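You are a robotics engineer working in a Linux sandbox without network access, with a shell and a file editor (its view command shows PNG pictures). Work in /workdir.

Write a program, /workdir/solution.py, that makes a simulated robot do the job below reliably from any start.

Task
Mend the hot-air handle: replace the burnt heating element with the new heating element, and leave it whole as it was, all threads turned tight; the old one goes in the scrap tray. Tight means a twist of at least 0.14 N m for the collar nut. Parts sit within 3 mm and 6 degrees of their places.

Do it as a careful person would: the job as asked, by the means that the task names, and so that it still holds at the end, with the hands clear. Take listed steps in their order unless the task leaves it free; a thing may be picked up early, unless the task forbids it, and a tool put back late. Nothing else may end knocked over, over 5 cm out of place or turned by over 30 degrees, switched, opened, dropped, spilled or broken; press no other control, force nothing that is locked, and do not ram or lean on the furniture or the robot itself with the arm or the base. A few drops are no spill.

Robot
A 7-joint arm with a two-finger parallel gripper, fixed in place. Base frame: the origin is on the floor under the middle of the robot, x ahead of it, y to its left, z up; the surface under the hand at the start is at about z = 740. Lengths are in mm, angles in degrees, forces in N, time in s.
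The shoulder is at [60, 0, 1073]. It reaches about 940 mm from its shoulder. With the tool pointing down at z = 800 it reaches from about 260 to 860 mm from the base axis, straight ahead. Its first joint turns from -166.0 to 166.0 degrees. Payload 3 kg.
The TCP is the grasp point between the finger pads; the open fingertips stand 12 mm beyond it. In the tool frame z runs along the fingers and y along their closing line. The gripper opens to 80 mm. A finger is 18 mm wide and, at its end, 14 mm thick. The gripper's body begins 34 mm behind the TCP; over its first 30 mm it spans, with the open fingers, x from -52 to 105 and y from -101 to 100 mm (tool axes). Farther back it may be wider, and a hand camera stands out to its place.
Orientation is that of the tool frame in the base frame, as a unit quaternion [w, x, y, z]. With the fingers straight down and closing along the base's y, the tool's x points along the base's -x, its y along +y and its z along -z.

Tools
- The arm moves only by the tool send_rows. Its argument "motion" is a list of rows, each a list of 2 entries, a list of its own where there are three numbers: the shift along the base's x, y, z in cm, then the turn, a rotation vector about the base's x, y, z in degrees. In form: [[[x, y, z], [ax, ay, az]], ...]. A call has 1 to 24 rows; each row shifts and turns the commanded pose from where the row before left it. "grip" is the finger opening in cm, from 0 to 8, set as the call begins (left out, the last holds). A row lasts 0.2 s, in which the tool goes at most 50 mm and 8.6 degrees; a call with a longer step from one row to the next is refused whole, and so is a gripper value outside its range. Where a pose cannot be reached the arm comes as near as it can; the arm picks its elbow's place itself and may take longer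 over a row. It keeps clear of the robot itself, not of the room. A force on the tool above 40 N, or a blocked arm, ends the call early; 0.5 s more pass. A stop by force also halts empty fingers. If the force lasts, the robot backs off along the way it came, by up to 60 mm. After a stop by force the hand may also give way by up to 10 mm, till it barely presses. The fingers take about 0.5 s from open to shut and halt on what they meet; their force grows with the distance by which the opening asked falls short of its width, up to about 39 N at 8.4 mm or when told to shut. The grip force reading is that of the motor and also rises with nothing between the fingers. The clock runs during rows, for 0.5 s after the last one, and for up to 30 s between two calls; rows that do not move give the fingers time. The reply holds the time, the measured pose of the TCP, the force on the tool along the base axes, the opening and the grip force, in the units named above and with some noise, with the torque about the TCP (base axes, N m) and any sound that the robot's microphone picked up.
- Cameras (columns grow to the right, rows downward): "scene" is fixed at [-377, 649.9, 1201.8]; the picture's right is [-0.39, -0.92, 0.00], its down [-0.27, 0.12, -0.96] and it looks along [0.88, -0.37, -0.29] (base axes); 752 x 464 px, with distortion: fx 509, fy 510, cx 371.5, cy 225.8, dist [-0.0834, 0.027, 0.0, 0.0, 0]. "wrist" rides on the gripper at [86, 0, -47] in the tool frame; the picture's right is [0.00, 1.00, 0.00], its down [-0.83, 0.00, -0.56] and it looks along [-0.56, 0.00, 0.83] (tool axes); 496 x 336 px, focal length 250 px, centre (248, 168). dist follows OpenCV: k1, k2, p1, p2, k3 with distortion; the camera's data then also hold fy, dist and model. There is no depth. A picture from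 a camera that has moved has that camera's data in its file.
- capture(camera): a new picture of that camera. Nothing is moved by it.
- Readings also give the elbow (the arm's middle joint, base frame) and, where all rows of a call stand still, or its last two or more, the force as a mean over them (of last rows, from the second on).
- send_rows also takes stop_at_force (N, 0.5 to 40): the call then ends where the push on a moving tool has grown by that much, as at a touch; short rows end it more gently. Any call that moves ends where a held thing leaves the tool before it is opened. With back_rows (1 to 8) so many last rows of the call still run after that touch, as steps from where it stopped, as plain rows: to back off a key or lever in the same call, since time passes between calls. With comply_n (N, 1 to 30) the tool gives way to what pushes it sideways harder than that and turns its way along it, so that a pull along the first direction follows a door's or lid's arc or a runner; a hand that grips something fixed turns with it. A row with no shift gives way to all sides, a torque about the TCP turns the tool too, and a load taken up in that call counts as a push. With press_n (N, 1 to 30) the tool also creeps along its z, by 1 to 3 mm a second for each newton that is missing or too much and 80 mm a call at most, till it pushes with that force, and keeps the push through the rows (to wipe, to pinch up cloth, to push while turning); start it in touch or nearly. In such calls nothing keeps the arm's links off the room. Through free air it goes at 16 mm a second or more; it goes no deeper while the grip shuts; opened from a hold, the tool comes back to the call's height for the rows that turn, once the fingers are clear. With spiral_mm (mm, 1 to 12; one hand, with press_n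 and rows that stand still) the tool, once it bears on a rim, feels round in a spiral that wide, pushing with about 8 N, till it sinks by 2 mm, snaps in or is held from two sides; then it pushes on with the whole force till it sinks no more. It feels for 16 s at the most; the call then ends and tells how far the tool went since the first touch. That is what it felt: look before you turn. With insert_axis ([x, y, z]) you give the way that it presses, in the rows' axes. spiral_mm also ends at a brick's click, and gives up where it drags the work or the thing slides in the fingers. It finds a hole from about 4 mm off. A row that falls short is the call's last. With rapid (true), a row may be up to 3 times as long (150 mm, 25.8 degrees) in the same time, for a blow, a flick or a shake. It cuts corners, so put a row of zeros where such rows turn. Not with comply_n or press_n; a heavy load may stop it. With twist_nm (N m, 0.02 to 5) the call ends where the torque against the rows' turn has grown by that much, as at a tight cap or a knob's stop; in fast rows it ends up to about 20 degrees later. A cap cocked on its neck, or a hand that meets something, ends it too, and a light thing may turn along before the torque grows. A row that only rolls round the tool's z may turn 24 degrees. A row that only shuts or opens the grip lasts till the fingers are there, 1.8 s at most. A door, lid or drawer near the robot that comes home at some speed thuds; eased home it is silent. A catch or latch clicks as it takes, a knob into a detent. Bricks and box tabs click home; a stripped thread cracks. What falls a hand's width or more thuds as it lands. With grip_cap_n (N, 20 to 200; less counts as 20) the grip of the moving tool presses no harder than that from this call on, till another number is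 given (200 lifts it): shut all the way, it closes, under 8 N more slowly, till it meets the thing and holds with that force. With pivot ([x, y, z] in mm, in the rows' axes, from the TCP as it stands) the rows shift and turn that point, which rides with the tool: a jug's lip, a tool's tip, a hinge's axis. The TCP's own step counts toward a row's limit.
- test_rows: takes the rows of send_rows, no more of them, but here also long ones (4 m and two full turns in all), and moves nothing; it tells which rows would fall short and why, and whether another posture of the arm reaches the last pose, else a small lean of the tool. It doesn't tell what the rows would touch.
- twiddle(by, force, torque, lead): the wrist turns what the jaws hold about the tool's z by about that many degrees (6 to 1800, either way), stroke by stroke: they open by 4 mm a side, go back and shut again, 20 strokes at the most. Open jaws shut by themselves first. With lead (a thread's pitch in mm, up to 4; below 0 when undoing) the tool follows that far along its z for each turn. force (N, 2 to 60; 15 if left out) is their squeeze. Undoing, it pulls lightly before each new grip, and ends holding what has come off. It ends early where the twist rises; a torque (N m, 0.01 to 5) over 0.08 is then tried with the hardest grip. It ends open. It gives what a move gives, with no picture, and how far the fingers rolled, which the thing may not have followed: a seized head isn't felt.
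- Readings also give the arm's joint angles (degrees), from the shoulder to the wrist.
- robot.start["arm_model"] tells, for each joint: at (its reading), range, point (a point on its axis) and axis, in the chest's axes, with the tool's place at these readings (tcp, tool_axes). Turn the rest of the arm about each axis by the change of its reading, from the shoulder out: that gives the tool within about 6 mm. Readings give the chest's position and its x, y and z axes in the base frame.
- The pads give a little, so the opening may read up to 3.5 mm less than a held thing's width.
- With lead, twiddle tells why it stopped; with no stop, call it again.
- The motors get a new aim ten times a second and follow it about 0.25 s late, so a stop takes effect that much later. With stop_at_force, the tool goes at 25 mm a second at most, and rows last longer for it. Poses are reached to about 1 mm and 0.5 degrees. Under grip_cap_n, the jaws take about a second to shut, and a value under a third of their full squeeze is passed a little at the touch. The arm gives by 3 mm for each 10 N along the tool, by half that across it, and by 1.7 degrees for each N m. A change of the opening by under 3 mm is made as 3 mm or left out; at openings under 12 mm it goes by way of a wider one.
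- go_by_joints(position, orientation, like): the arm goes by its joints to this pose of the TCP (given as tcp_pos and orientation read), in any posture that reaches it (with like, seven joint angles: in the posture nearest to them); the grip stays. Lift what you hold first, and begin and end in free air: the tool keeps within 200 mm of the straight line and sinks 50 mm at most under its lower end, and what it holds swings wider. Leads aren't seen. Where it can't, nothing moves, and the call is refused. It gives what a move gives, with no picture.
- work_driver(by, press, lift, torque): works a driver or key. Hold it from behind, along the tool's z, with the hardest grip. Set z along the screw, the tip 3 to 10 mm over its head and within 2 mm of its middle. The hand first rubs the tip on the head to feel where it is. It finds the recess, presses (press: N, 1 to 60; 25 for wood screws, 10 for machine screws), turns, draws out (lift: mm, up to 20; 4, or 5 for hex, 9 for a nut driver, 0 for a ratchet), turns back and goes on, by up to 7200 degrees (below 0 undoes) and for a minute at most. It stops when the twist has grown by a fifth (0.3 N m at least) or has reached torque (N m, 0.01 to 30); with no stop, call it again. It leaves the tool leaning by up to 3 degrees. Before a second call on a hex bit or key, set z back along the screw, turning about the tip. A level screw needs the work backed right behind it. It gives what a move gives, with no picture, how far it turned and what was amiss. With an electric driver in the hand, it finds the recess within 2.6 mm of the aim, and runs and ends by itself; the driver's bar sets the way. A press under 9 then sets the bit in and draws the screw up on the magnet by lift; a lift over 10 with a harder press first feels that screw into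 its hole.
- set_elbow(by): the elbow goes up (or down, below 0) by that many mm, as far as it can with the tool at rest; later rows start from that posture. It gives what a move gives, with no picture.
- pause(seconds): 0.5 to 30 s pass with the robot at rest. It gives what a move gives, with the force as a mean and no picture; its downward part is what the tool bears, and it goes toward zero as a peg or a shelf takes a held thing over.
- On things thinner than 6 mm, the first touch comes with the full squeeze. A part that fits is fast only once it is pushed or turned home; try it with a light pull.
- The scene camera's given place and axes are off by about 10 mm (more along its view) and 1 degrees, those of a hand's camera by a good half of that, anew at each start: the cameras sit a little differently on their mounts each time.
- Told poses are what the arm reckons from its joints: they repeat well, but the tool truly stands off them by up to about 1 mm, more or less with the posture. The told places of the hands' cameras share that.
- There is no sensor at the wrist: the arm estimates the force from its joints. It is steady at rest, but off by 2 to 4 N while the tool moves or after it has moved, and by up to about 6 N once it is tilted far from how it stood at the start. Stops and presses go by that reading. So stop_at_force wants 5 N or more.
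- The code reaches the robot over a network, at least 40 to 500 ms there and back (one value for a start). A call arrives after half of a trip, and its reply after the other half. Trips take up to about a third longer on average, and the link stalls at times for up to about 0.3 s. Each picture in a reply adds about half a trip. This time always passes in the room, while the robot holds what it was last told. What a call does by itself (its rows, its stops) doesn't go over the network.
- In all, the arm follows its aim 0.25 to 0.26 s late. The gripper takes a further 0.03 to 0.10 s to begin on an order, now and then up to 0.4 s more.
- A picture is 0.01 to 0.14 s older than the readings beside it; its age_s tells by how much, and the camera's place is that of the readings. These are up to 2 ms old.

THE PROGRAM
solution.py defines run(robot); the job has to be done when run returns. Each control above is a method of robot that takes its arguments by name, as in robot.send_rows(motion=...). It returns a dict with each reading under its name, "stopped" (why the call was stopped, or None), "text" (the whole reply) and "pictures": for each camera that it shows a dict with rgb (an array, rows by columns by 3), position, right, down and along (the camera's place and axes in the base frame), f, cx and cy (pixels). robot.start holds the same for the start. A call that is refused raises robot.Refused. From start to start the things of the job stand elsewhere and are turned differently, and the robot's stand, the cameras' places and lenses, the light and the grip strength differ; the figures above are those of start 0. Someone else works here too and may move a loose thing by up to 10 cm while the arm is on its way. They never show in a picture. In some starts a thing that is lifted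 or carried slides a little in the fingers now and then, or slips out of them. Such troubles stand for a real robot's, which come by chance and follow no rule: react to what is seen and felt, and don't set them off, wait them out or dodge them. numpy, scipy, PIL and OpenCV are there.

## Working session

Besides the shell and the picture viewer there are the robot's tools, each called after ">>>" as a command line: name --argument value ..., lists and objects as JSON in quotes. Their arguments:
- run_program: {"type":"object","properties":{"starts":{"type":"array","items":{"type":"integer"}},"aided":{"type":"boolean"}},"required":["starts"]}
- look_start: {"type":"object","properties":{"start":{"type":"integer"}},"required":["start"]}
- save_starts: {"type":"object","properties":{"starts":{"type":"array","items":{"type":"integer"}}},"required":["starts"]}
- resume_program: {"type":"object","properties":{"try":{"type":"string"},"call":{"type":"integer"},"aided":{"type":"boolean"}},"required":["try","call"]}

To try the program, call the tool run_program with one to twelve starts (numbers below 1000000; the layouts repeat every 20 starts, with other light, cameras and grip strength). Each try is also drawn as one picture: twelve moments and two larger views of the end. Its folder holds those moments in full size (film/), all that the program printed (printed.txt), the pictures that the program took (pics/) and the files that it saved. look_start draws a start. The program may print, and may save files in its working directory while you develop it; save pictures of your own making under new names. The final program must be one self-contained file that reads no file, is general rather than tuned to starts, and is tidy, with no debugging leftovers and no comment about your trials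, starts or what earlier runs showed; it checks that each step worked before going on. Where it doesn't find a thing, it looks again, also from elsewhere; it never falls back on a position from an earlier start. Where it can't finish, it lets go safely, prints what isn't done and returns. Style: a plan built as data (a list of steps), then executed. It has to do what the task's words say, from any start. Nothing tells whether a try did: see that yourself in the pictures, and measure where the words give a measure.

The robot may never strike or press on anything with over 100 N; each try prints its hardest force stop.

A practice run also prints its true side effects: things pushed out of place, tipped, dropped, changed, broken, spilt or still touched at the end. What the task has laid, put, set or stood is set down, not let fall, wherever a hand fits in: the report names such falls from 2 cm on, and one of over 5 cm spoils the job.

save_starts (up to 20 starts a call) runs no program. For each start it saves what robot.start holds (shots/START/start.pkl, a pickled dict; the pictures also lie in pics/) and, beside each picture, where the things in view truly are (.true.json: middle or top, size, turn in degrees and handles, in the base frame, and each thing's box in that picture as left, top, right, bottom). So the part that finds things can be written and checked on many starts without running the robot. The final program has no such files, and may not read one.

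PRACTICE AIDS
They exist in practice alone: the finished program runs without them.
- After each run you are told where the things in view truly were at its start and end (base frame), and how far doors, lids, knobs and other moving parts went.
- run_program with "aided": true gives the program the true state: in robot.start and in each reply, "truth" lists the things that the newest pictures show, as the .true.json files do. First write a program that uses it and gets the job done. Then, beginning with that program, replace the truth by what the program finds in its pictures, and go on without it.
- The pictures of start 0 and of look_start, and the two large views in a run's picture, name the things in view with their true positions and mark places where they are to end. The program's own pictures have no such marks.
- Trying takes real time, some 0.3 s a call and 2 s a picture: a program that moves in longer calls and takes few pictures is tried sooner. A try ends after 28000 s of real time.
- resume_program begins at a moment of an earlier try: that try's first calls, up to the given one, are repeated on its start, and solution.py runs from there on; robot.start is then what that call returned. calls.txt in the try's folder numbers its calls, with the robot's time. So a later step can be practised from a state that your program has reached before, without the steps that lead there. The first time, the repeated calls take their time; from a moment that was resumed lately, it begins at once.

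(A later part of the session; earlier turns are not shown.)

View /workdir/dev/m0.png

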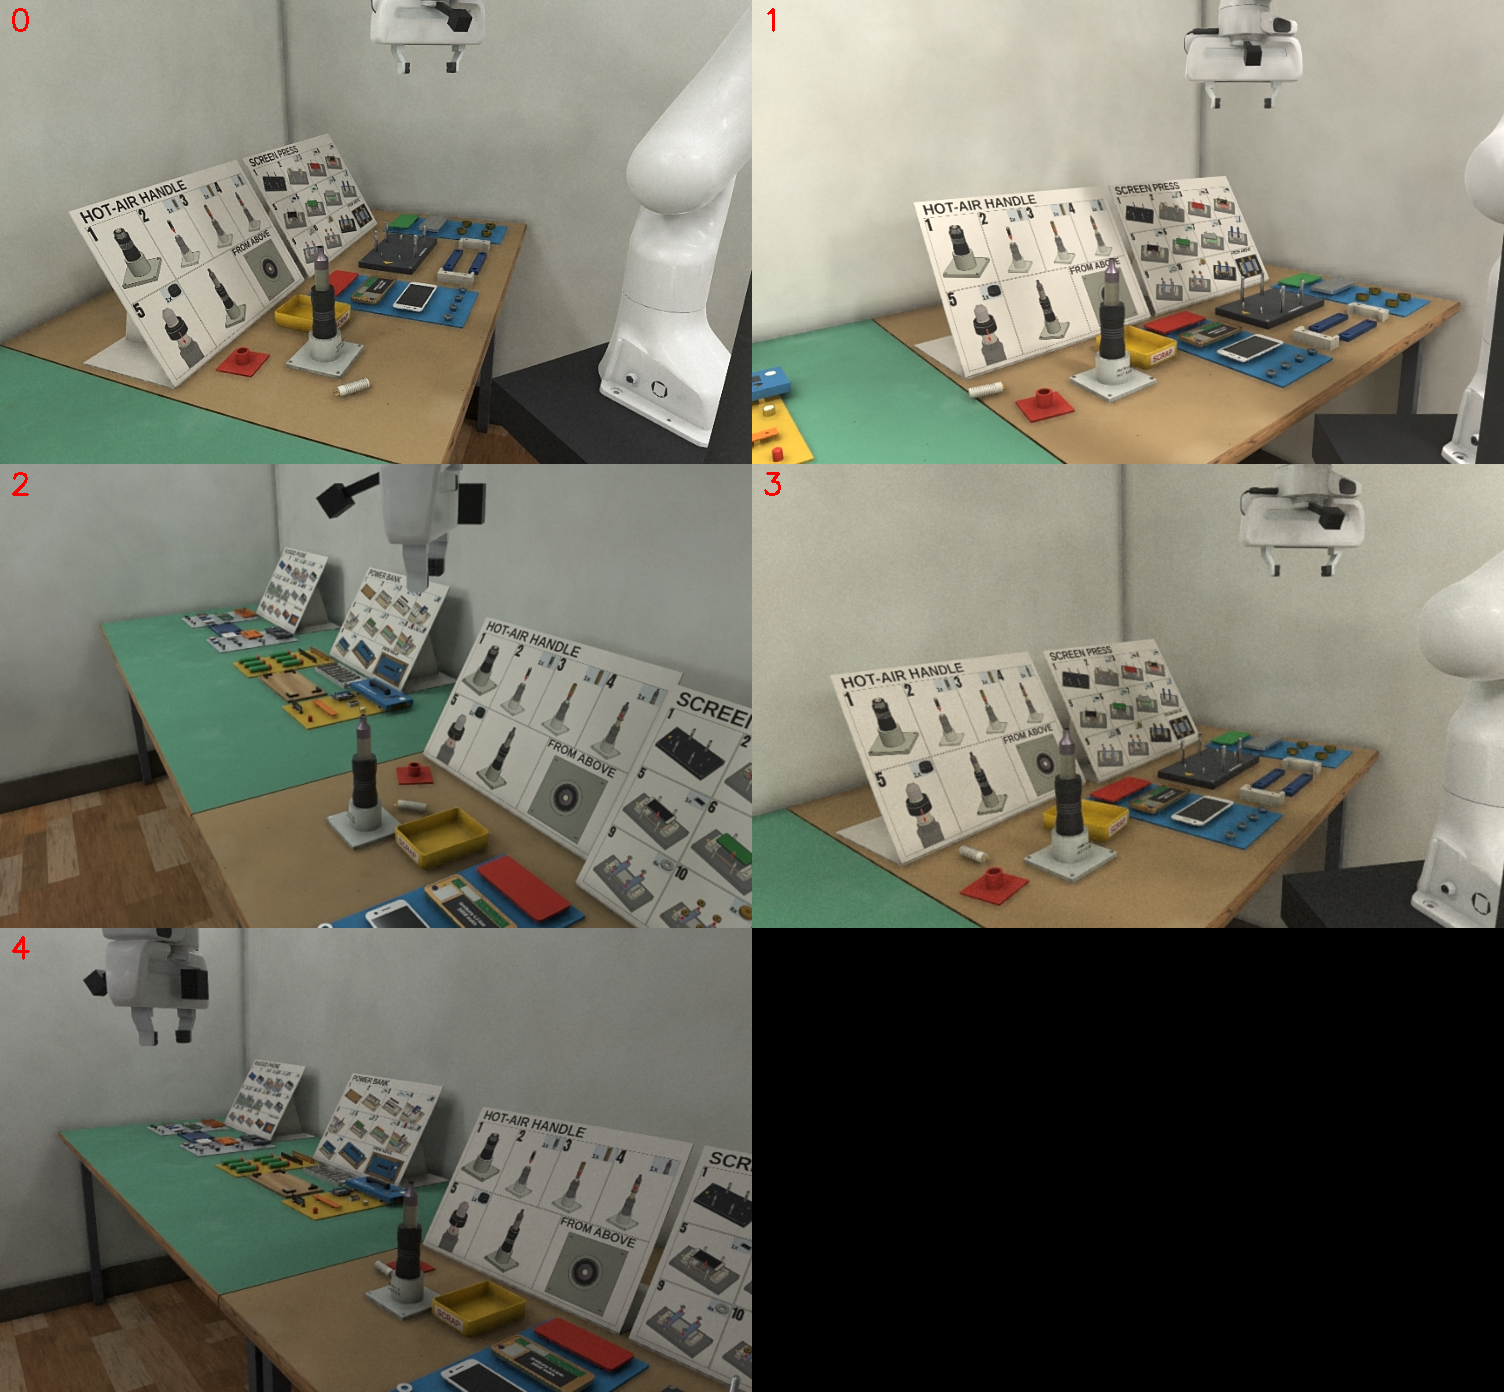

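View /workdir/dev/m1.png

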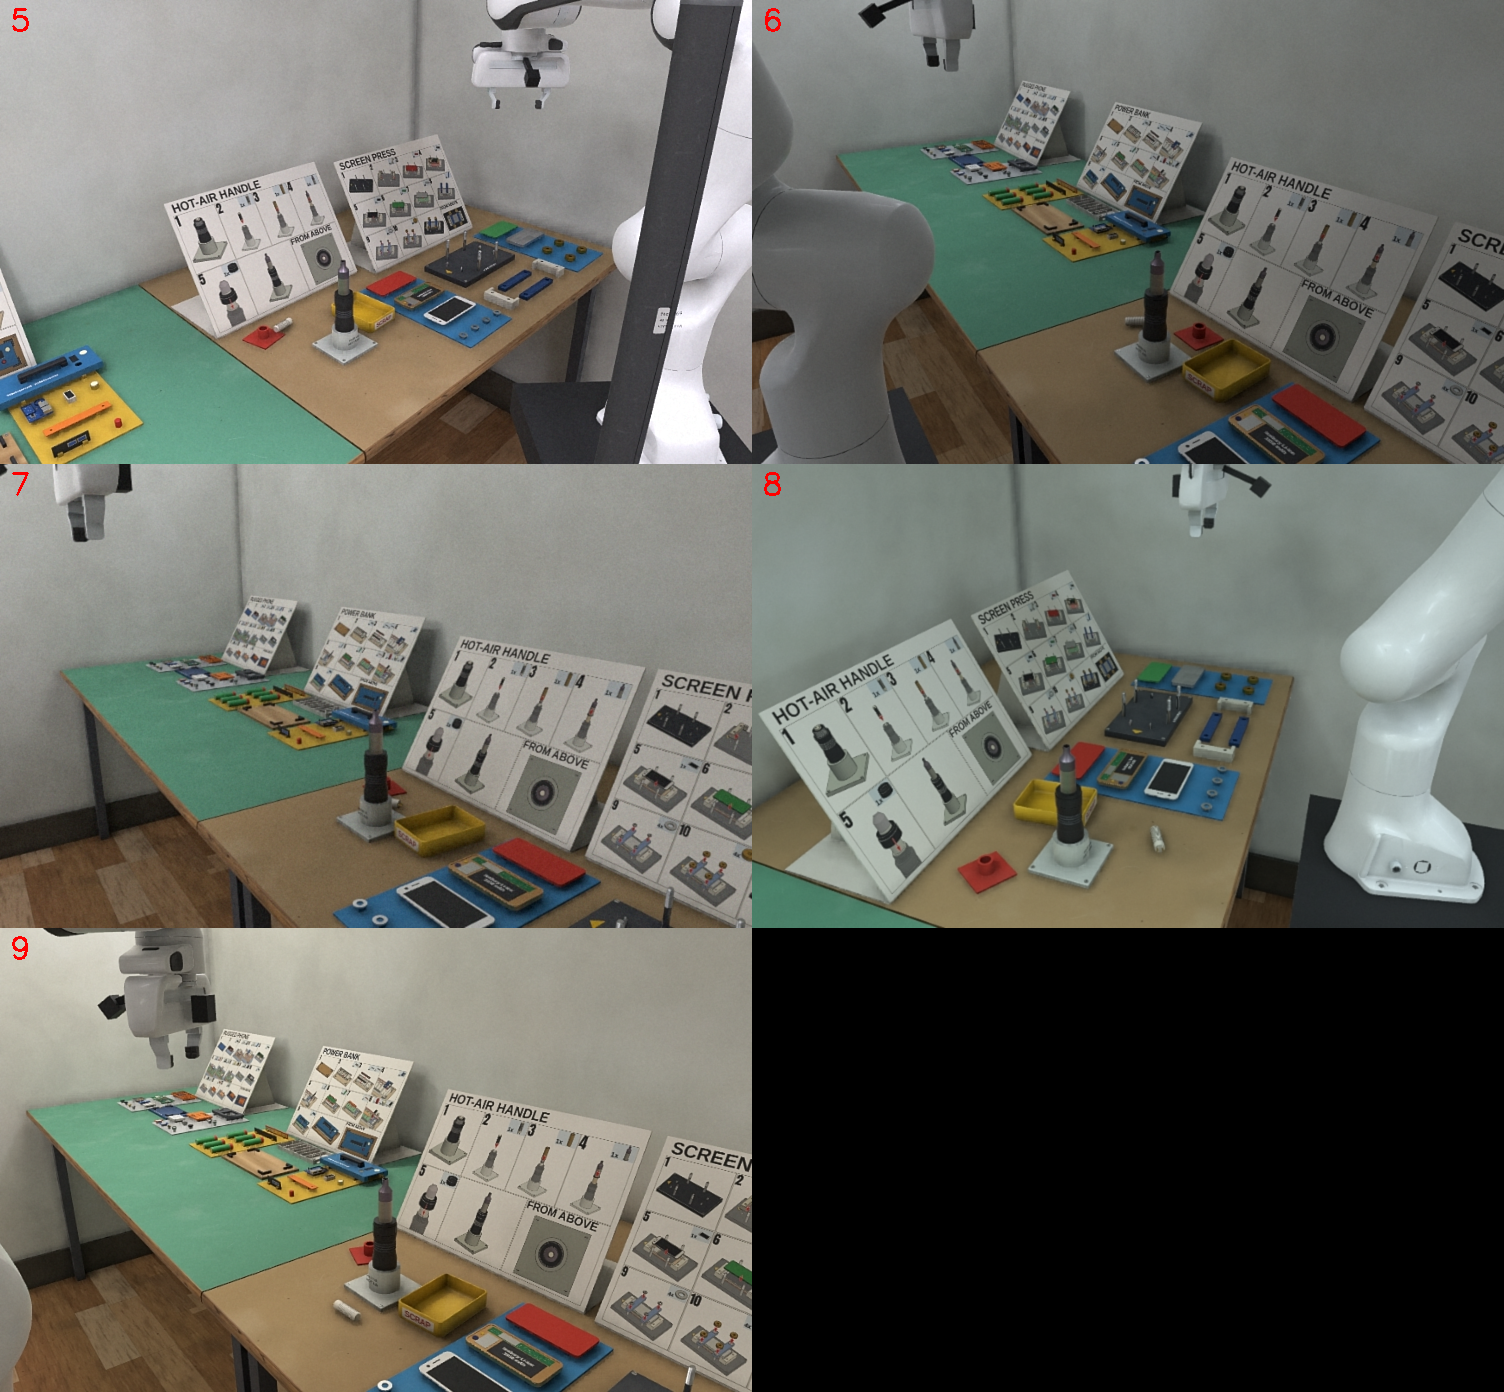

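View /workdir/dev/m2.png

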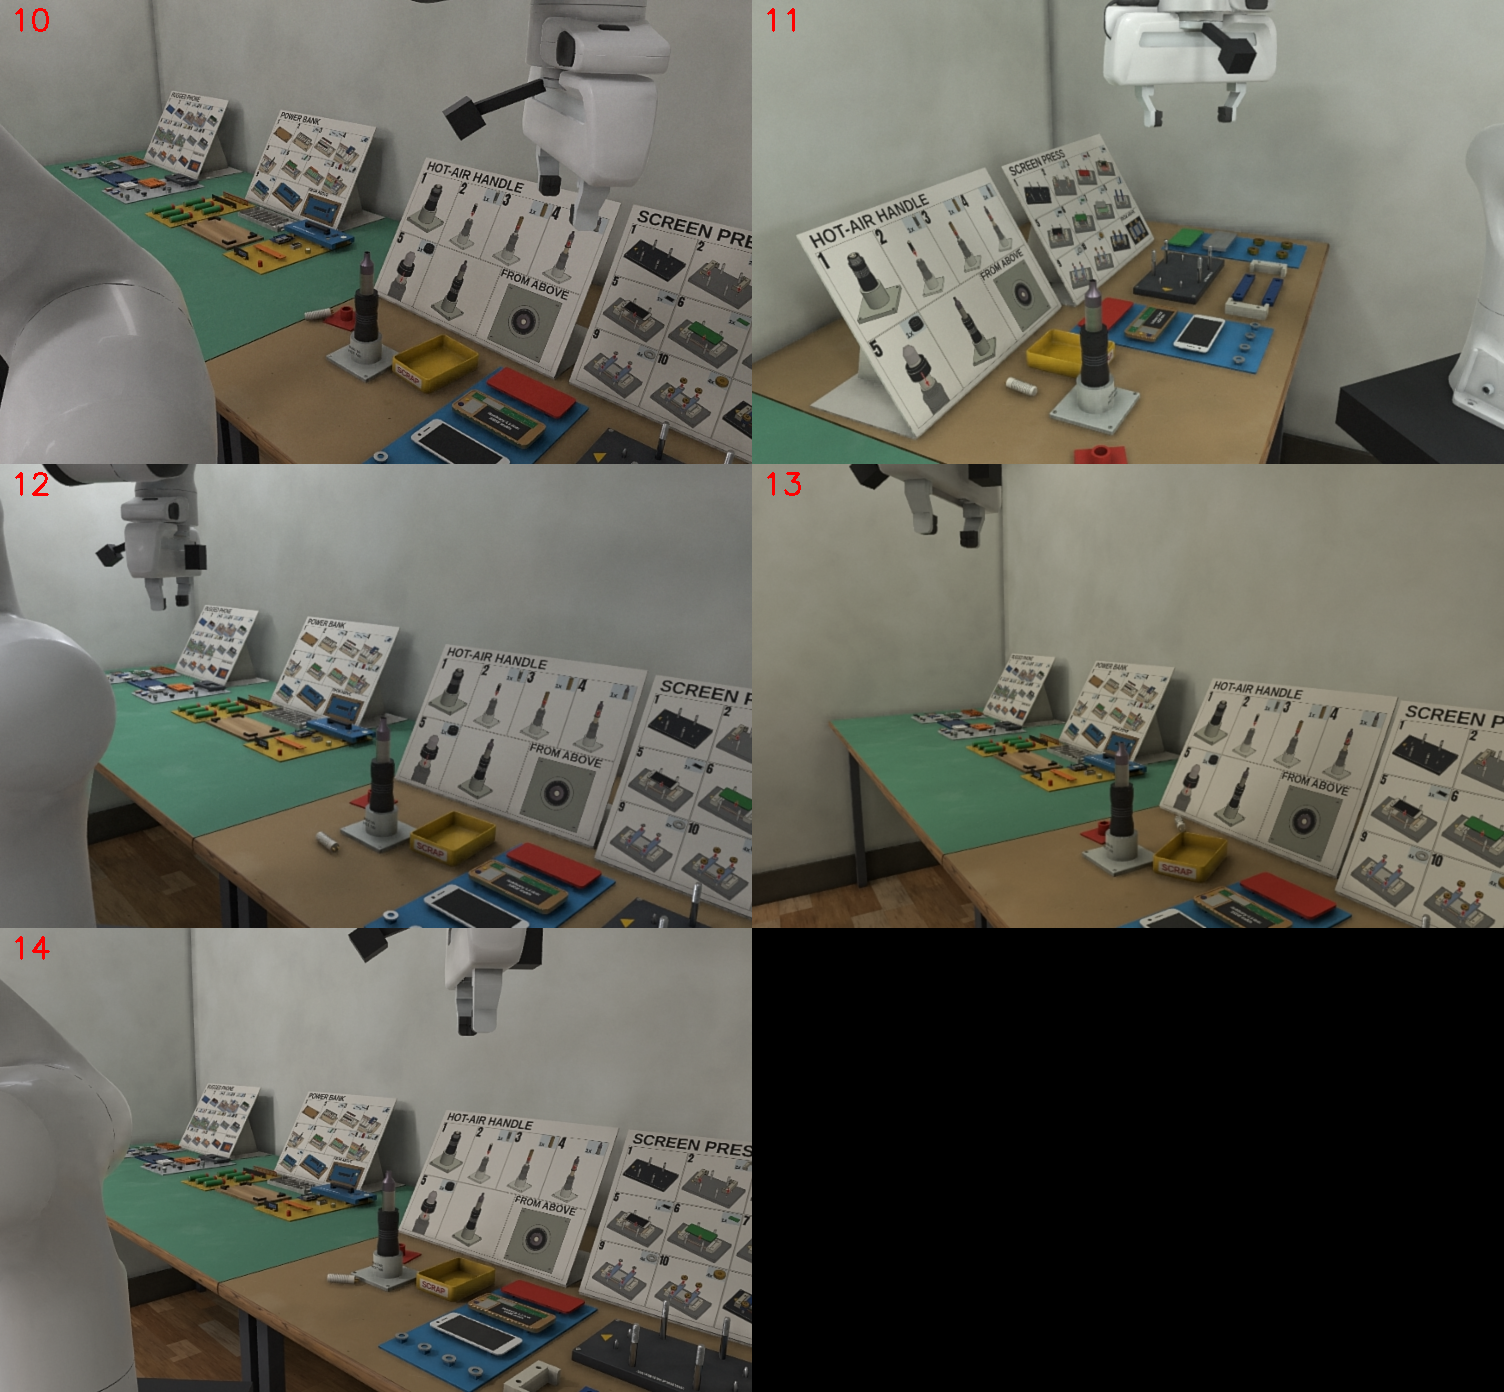

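View /workdir/dev/m3.png

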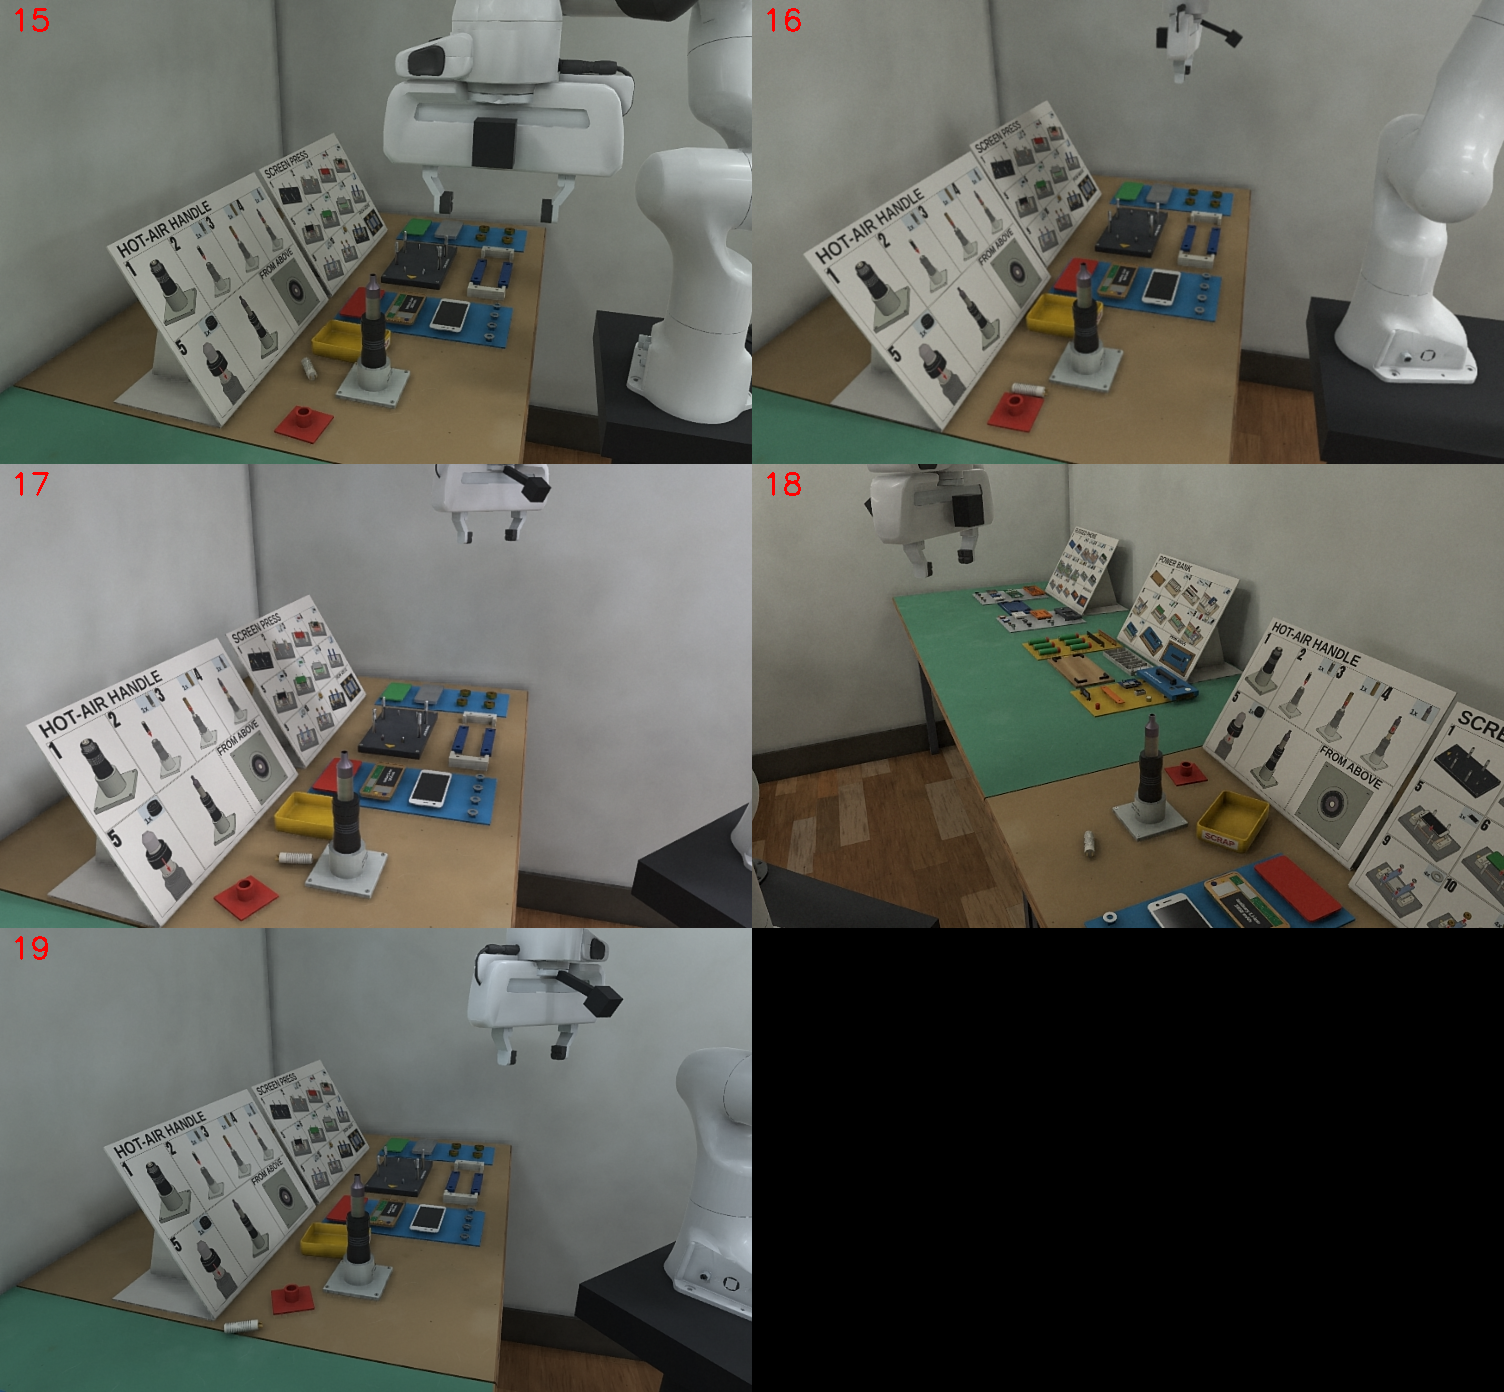

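```bash
cd /workdir; cat > dev/lib.py <<'EOF'
import numpy as np, cv2, pickle
from scipy.spatial.transform import Rotation as Rot

def q2R(q): return Rot.from_quat([q[1],q[2],q[3],q[0]]).as_matrix()
def R2q(R):
    q=Rot.from_matrix(R).as_quat(); return [float(q[3]),float(q[0]),float(q[1]),float(q[2])]
def Rz(a): return Rot.from_euler('z',a,degrees=True).as_matrix()
def Ry(a): return Rot.from_euler('y',a,degrees=True).as_matrix()
def Rx(a): return Rot.from_euler('x',a,degrees=True).as_matrix()
DOWN=np.diag([-1.,1,-1])
def down(yaw,pitch=0): return Rz(yaw)@DOWN@Ry(pitch)
CAM=np.array([86.,0,-47]); LOOK=np.array([-0.56,0,0.83]); LOOK/=np.linalg.norm(LOOK)
class A:
    def __init__(s,robot):
        s.r=robot; s.last=robot.start; s.n=0
    @property
    def p(s): return np.array(s.last['tcp_pos'],float)
    @property
    def R(s): return q2R(s.last['orientation'])
    def show(s,tag=''):
        l=s.last
        print(tag,'t',l['t'],'p',l['tcp_pos'],'rv',np.round(Rot.from_matrix(s.R@DOWN.T).as_rotvec(degrees=True),1),'F',l['ft_force'],'T',l['ft_torque'],'w',l['gripper_width'],l['grasp_force'],'q',l['joint angles'],l['stopped'])
    def rows(s,m,**k):
        s.last=s.r.send_rows(motion=[[[float(x)/10 for x in d],[float(x) for x in a]] for d,a in m],**k); return s.last
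    def go(s,p=None,R=None,step=40,rstep=8,hold=1,**k):
        p=s.p if p is None else np.array(p,float); R=s.R if R is None else R
        d=p-s.p; rv=Rot.from_matrix(R@s.R.T).as_rotvec(degrees=True)
        n=max(1,int(np.ceil(max(np.linalg.norm(d)/step,np.linalg.norm(rv)/rstep))))
        m=[(d/n,rv/n)]*n+[((0,0,0),(0,0,0))]*hold
        for i in range(0,len(m),24):
            s.rows(m[i:i+24],**k)
            if s.last['stopped']: break
        return s.last
    def snap(s,name,cam='wrist'):
        r=s.r.capture(camera=cam); pic=r['pictures'][cam]
        pickle.dump(dict(pic=pic,tcp=s.last['tcp_pos'],ori=s.last['orientation'],w=s.last['gripper_width'],truth=r.get('truth')),open(name+'.pkl','wb'))
        cv2.imwrite(name+'.png',pic['rgb'][:,:,::-1]); return r
    def look(s,pt,dist,yaw,pitch=0,**k):
        R=down(yaw,pitch); p=np.array(pt,float)-R@(CAM+LOOK*dist); return s.go(p,R,**k)
EOF
cat > dev/e1.py <<'EOF'
def run(robot):
    a=A(robot)
    print(robot.start.keys()); print(robot.start.get('truth'))
    H=np.array([327,426,740.]); u=np.array([.707,.707,0]); v=np.array([-.707,.707,0]); z=np.array([0,0,1.])
    r=a.go(H+z*350,down(45)); a.show(); print(r['text']); print(r.keys(), r['pictures'].keys())
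    a.snap('over')
    for i,(dv,dz) in enumerate([(60,150),(-40,150),(-140,150),(60,70),(-40,70)]):
        a.look(H+u*(190+dz*0.45)+v*dv+z*dz,190,45,30); a.show(); a.snap(f'card{i}')
    a.go(H+z*300+v*100,down(45))
    a.look([224,421,747],140,95); a.show(); a.snap('el')
    a.go(a.p+z*200)
    a.look(H+z*150,170,45); a.show(); a.snap('h')
EOF
cat dev/lib.py dev/e1.py > solution.py
```

```text
(no output)
```

>>> run_program --starts '[0]' --aided true

```text
start 0: the program ran to its end; ended at 18 s after 18 calls; force stops 1, the hardest at 90 N; side effects: none; picture: runs/003_start0/film.png
truly, at the start (base frame, mm): steel barrel middle [327.0, 426.0, 896.0], turned -45.0 degrees; new heating element middle [224.0, 421.0, 747.0], turned 5.0 degrees; collar nut middle [327.0, 426.0, 856.0], turned -45.0 degrees; scrap top [454.0, 408.0, 744.0], turned -48.0 degrees; new screen middle [449.0, 194.0, 752.0], turned -45.0 degrees; washer middle [376.0, 151.0, 752.0], turned -45.0 degrees; washer middle [346.0, 181.0, 752.0], turned -45.0 degrees; washer middle [406.0, 122.0, 752.0], turned -45.0 degrees
truly, at the end (base frame, mm): steel barrel middle [327.0, 426.0, 896.0], turned -45.0 degrees; new heating element middle [224.0, 421.0, 747.0], turned 5.0 degrees; collar nut middle [327.0, 426.0, 856.0], turned -45.0 degrees; scrap top [454.0, 408.0, 744.0], turned -48.0 degrees; scrap tray middle [454.0, 408.0, 754.0], turned -48.0 degrees; parts mat middle [365.0, 554.0, 752.0], turned -39.0 degrees; leaflet middle [552.0, 586.0, 873.0], turned -44.0 degrees; washer middle [346.0, 181.0, 752.0], turned -45.0 degrees; open smartphone middle [512.0, 257.0, 754.0], turned -45.0 degrees; new screen middle [449.0, 194.0, 752.0], turned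 -45.0 degrees; parts mat middle [486.0, 231.0, 745.0], turned -45.0 degrees; red silicone pad middle [575.0, 320.0, 753.0], turned -45.0 degrees; washer middle [376.0, 151.0, 752.0], turned -45.0 degrees; washer middle [406.0, 122.0, 752.0], turned -45.0 degrees; washer middle [436.0, 92.0, 752.0], turned -45.0 degrees
[751.0, 753.0]}, {'name': 'washer', 'centre': [376.0, 151.0, 752.0], 'size': [18.0, 17.0, 2.0], 'yaw': -45.0, 'tilt': 0, 'foot_top_z': [751.0, 753.0]}, {'name': 'washer', 'centre': [346.0, 181.0, 752.0], 'size': [18.0, 17.0, 2.0], 'yaw': -45.0, 'tilt': 0, 'foot_top_z': [751.0, 753.0]}, {'name': 'washer', 'centre': [406.0, 122.0, 752.0], 'size': [18.0, 17.0, 2.0], 'yaw': -45.0, 'tilt': 0, 'foot_top_z': [751.0, 753.0]}]
 t 2.2 p [326.3, 426.4, 1090.1] rv [-0.2  0.1 45. ] F [-0.9, -0.7, 1.5] T [0.07, -0.02, -0.15] w 80.1 0.1 q [39.7, -8.8, 17.6, 125.3, 2.9, 63.3, 10.8] None
t: 2.2
tcp_pos: [326.3, 426.4, 1090.1]
orientation: [-0.001, -0.383, 0.924, -0.002]
ft_force: [-0.9, -0.7, 1.5]
ft_torque: [0.07, -0.02, -0.15]
gripper_width: 80.1
grasp_force: 0.1
joint angles: [39.7, -8.8, 17.6, 125.3, 2.9, 63.3, 10.8]
elbow: [66.9, 37.8, 1397.0]
joints allow a turn about the tool's z of: [110.0, -220.0]
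chest position: [-0.3, -0.1, 1073.1]
chest axes: [[1.0, 0.0001, 0.0], [-0.0001, 1.0, 0.0], [0.0, 0.0, 1.0]]
dict_keys(['stopped', 'text', 't', 'tcp_pos', 'orientation', 'ft_force', 'ft_torque', 'gripper_width', 'grasp_force', 'joint angles', 'elbow', "joints allow a turn about the tool's z of", 'chest position', 'chest axes', 'truth', 'pictures']) dict_keys([])
 t 4.9 p [442.3, 597.1, 1025.3] rv [-7.7 19.6 44.5] F [0.0, -0.8, 1.6] T [0.15, -0.04, -0.03] w 80.1 0.1 q [51.3, 60.7, 15.5, 28.7, -8.0, 111.4, 14.8] None
 t 6.1 p [442.8, 596.7, 1024.1] rv [-7.7 19.7 44.4] F [-0.2, -1.0, 1.7] T [0.22, -0.07, -0.03] w 80.1 0.1 q [51.3, 60.9, 15.4, 28.3, -8.0, 111.5, 14.7] None
 t 7.2 p [444.3, 595.3, 1024.7] rv [-7.8 19.7 44.4] F [0.0, -1.4, 2.0] T [0.26, -0.05, -0.06] w 80.1 0.0 q [51.0, 60.2, 15.5, 29.6, -8.0, 111.1, 14.6] None
 t 8.3 p [444.8, 595.3, 1022.2] rv [-7.9 19.9 44.4] F [0.0, -1.5, 1.9] T [0.31, -0.03, -0.13] w 80.1 0.1 q [51.5, 61.9, 14.9, 26.9, -7.8, 112.2, 14.4] None
 t 9.6 p [446.9, 593.9, 1017.5] rv [-8.  20.  44.5] F [0.2, -1.5, 2.0] T [0.36, -0.05, -0.18] w 80.1 0.1 q [51.6, 62.2, 14.3, 26.9, -7.4, 112.1, 14.0] None
 t 14.2 p [235.9, 454.5, 899.3] rv [-0.2 -0.2 77.2] F [-0.2, 0.4, 1.4] T [-0.11, -0.07, 0.03] w 80.1 0.1 q [41.7, 6.9, 26.8, 139.8, -6.1, 34.1, -4.0] stopped in row 6: the force on the tool passed its limit at 90 N (the readings are from after the stop); the commanded pose is now the measured one
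 t 18.2 p [321.5, 419.7, 983.5] rv [ 0.2  0.5 44.8] F [0.0, -0.2, 1.0] T [0.09, 0.06, -0.09] w 80.1 0.0 q [33.3, -2.5, 24.6, 135.2, 2.0, 47.3, 11.7] None
```

View /workdir/runs/003_start0/film.png

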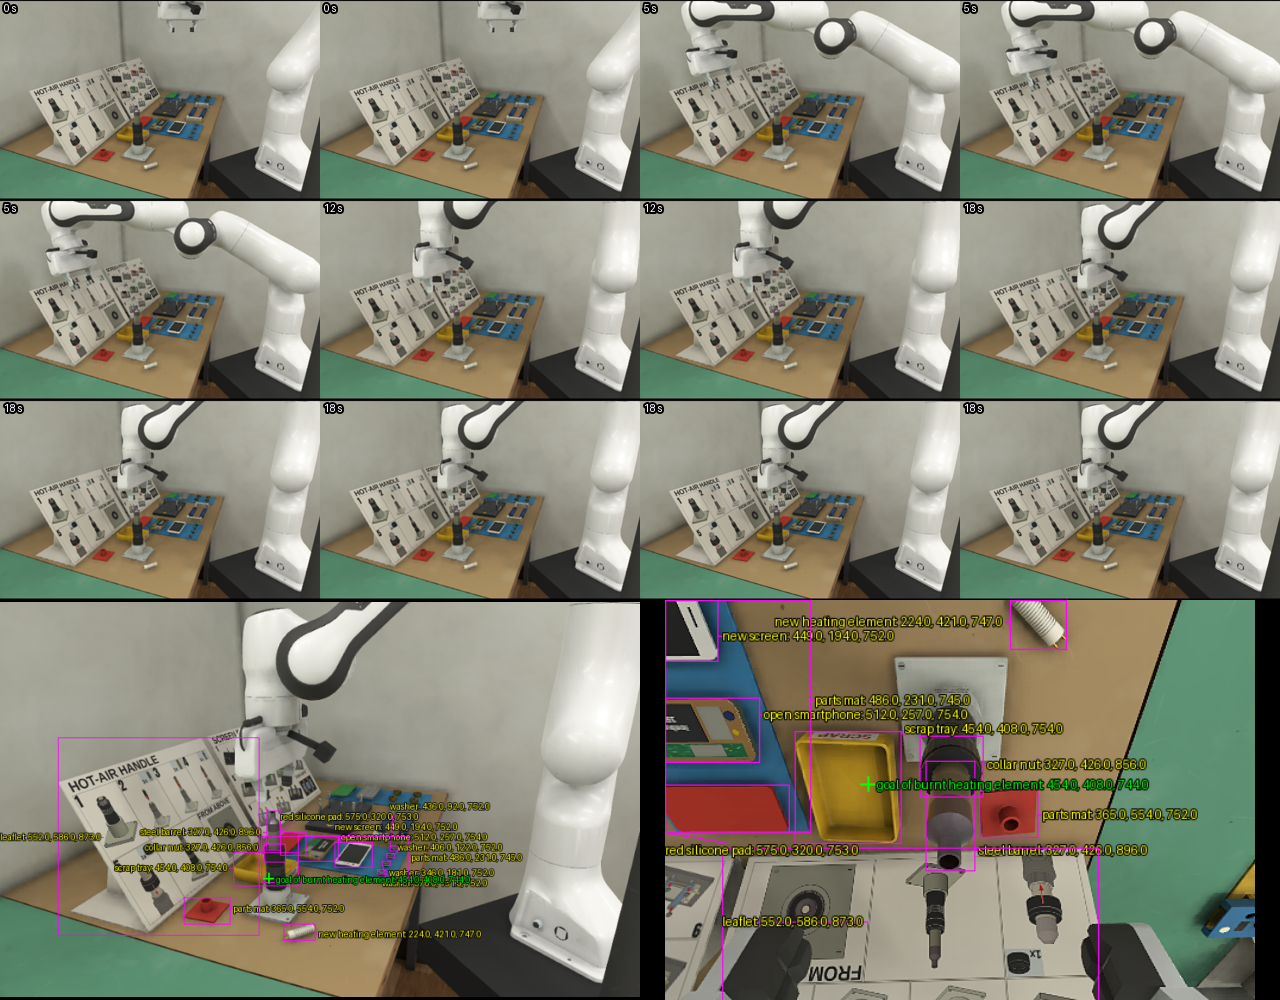

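```bash
cd /workdir; ls runs/003_start0 runs/003_start0/*/; cat runs/003_start0/calls.txt | cut -c1-200; python3 -c "
import cv2,numpy as np
d='runs/003_start0/'
import glob
print(glob.glob(d+'**/*.pkl',recursive=True))
"
```

```text
runs/003_start0:
calls.txt
card0.pkl
card0.png
card1.pkl
card1.png
card2.pkl
card2.png
card3.pkl
card3.png
card4.pkl
card4.png
el.pkl
el.png
film
film.png
h.pkl
h.png
over.pkl
over.png
pics
printed.txt
solution.py

runs/003_start0/film/:
00_0s.png
01_0s.png
02_5s.png
03_5s.png
04_5s.png
05_12s.png
06_12s.png
07_18s.png
08_18s.png
09_18s.png
10_18s.png
11_18s.png

runs/003_start0/pics/:
000_scene.json
000_scene.png
000_wrist.json
000_wrist.png
002_wrist.json
002_wrist.png
004_wrist.json
004_wrist.png
007_wrist.json
007_wrist.png
009_wrist.json
009_wrist.png
011_wrist.json
011_wrist.png
013_wrist.json
013_wrist.png
017_wrist.json
017_wrist.png
021_wrist.json
021_wrist.png
1 2.2 s send_rows
2 2.4 s capture
3 4.9 s send_rows
4 5.1 s capture
5 6.1 s send_rows
6 6.3 s capture
7 7.2 s send_rows
8 7.4 s capture
9 8.3 s send_rows
10 8.5 s capture
11 9.6 s send_rows
12 9.7 s capture
13 12.4 s send_rows
14 14.2 s send_rows
15 14.3 s capture
16 16.3 s send_rows
17 18.2 s send_rows
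18 18.3 s capture
['runs/003_start0/card2.pkl', 'runs/003_start0/card3.pkl', 'runs/003_start0/card0.pkl', 'runs/003_start0/el.pkl', 'runs/003_start0/card4.pkl', 'runs/003_start0/card1.pkl', 'runs/003_start0/over.pkl', 'runs/003_start0/h.pkl']
```

```bash
cd /workdir; cat > dev/mont.py <<'EOF'
import sys,cv2,numpy as np
# mont.py out cols scale rot files...
out,cols,sc,rot=sys.argv[1],int(sys.argv[2]),float(sys.argv[3]),int(sys.argv[4])
ims=[]
for f in sys.argv[5:]:
    crop=None
    if '@' in f: f,c=f.split('@'); crop=list(map(int,c.split(',')))
    im=cv2.imread(f)
    if crop: im=im[crop[1]:crop[3],crop[0]:crop[2]]
    if rot: im=im[::-1,::-1]
    im=cv2.resize(im,None,fx=sc,fy=sc,interpolation=cv2.INTER_CUBIC if sc>1 else cv2.INTER_AREA)
    cv2.putText(im,'/'.join(f.split('/')[-2:])[-28:],(4,14),0,.45,(0,0,255),1)
    ims.append(im)
h=max(i.shape[0] for i in ims); w=max(i.shape[1] for i in ims)
ims=[cv2.copyMakeBorder(i,0,h-i.shape[0],0,w-i.shape[1],0) for i in ims]
while len(ims)%cols: ims.append(ims[0]*0)
cv2.imwrite(out,np.vstack([np.hstack(ims[i:i+cols]) for i in range(0,len(ims),cols)]))
EOF
d=runs/003_start0; python3 dev/mont.py dev/v.png 2 1.5 1 $d/over.png $d/card0.png $d/el.png $d/h.png
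```

```text
(no output)
```

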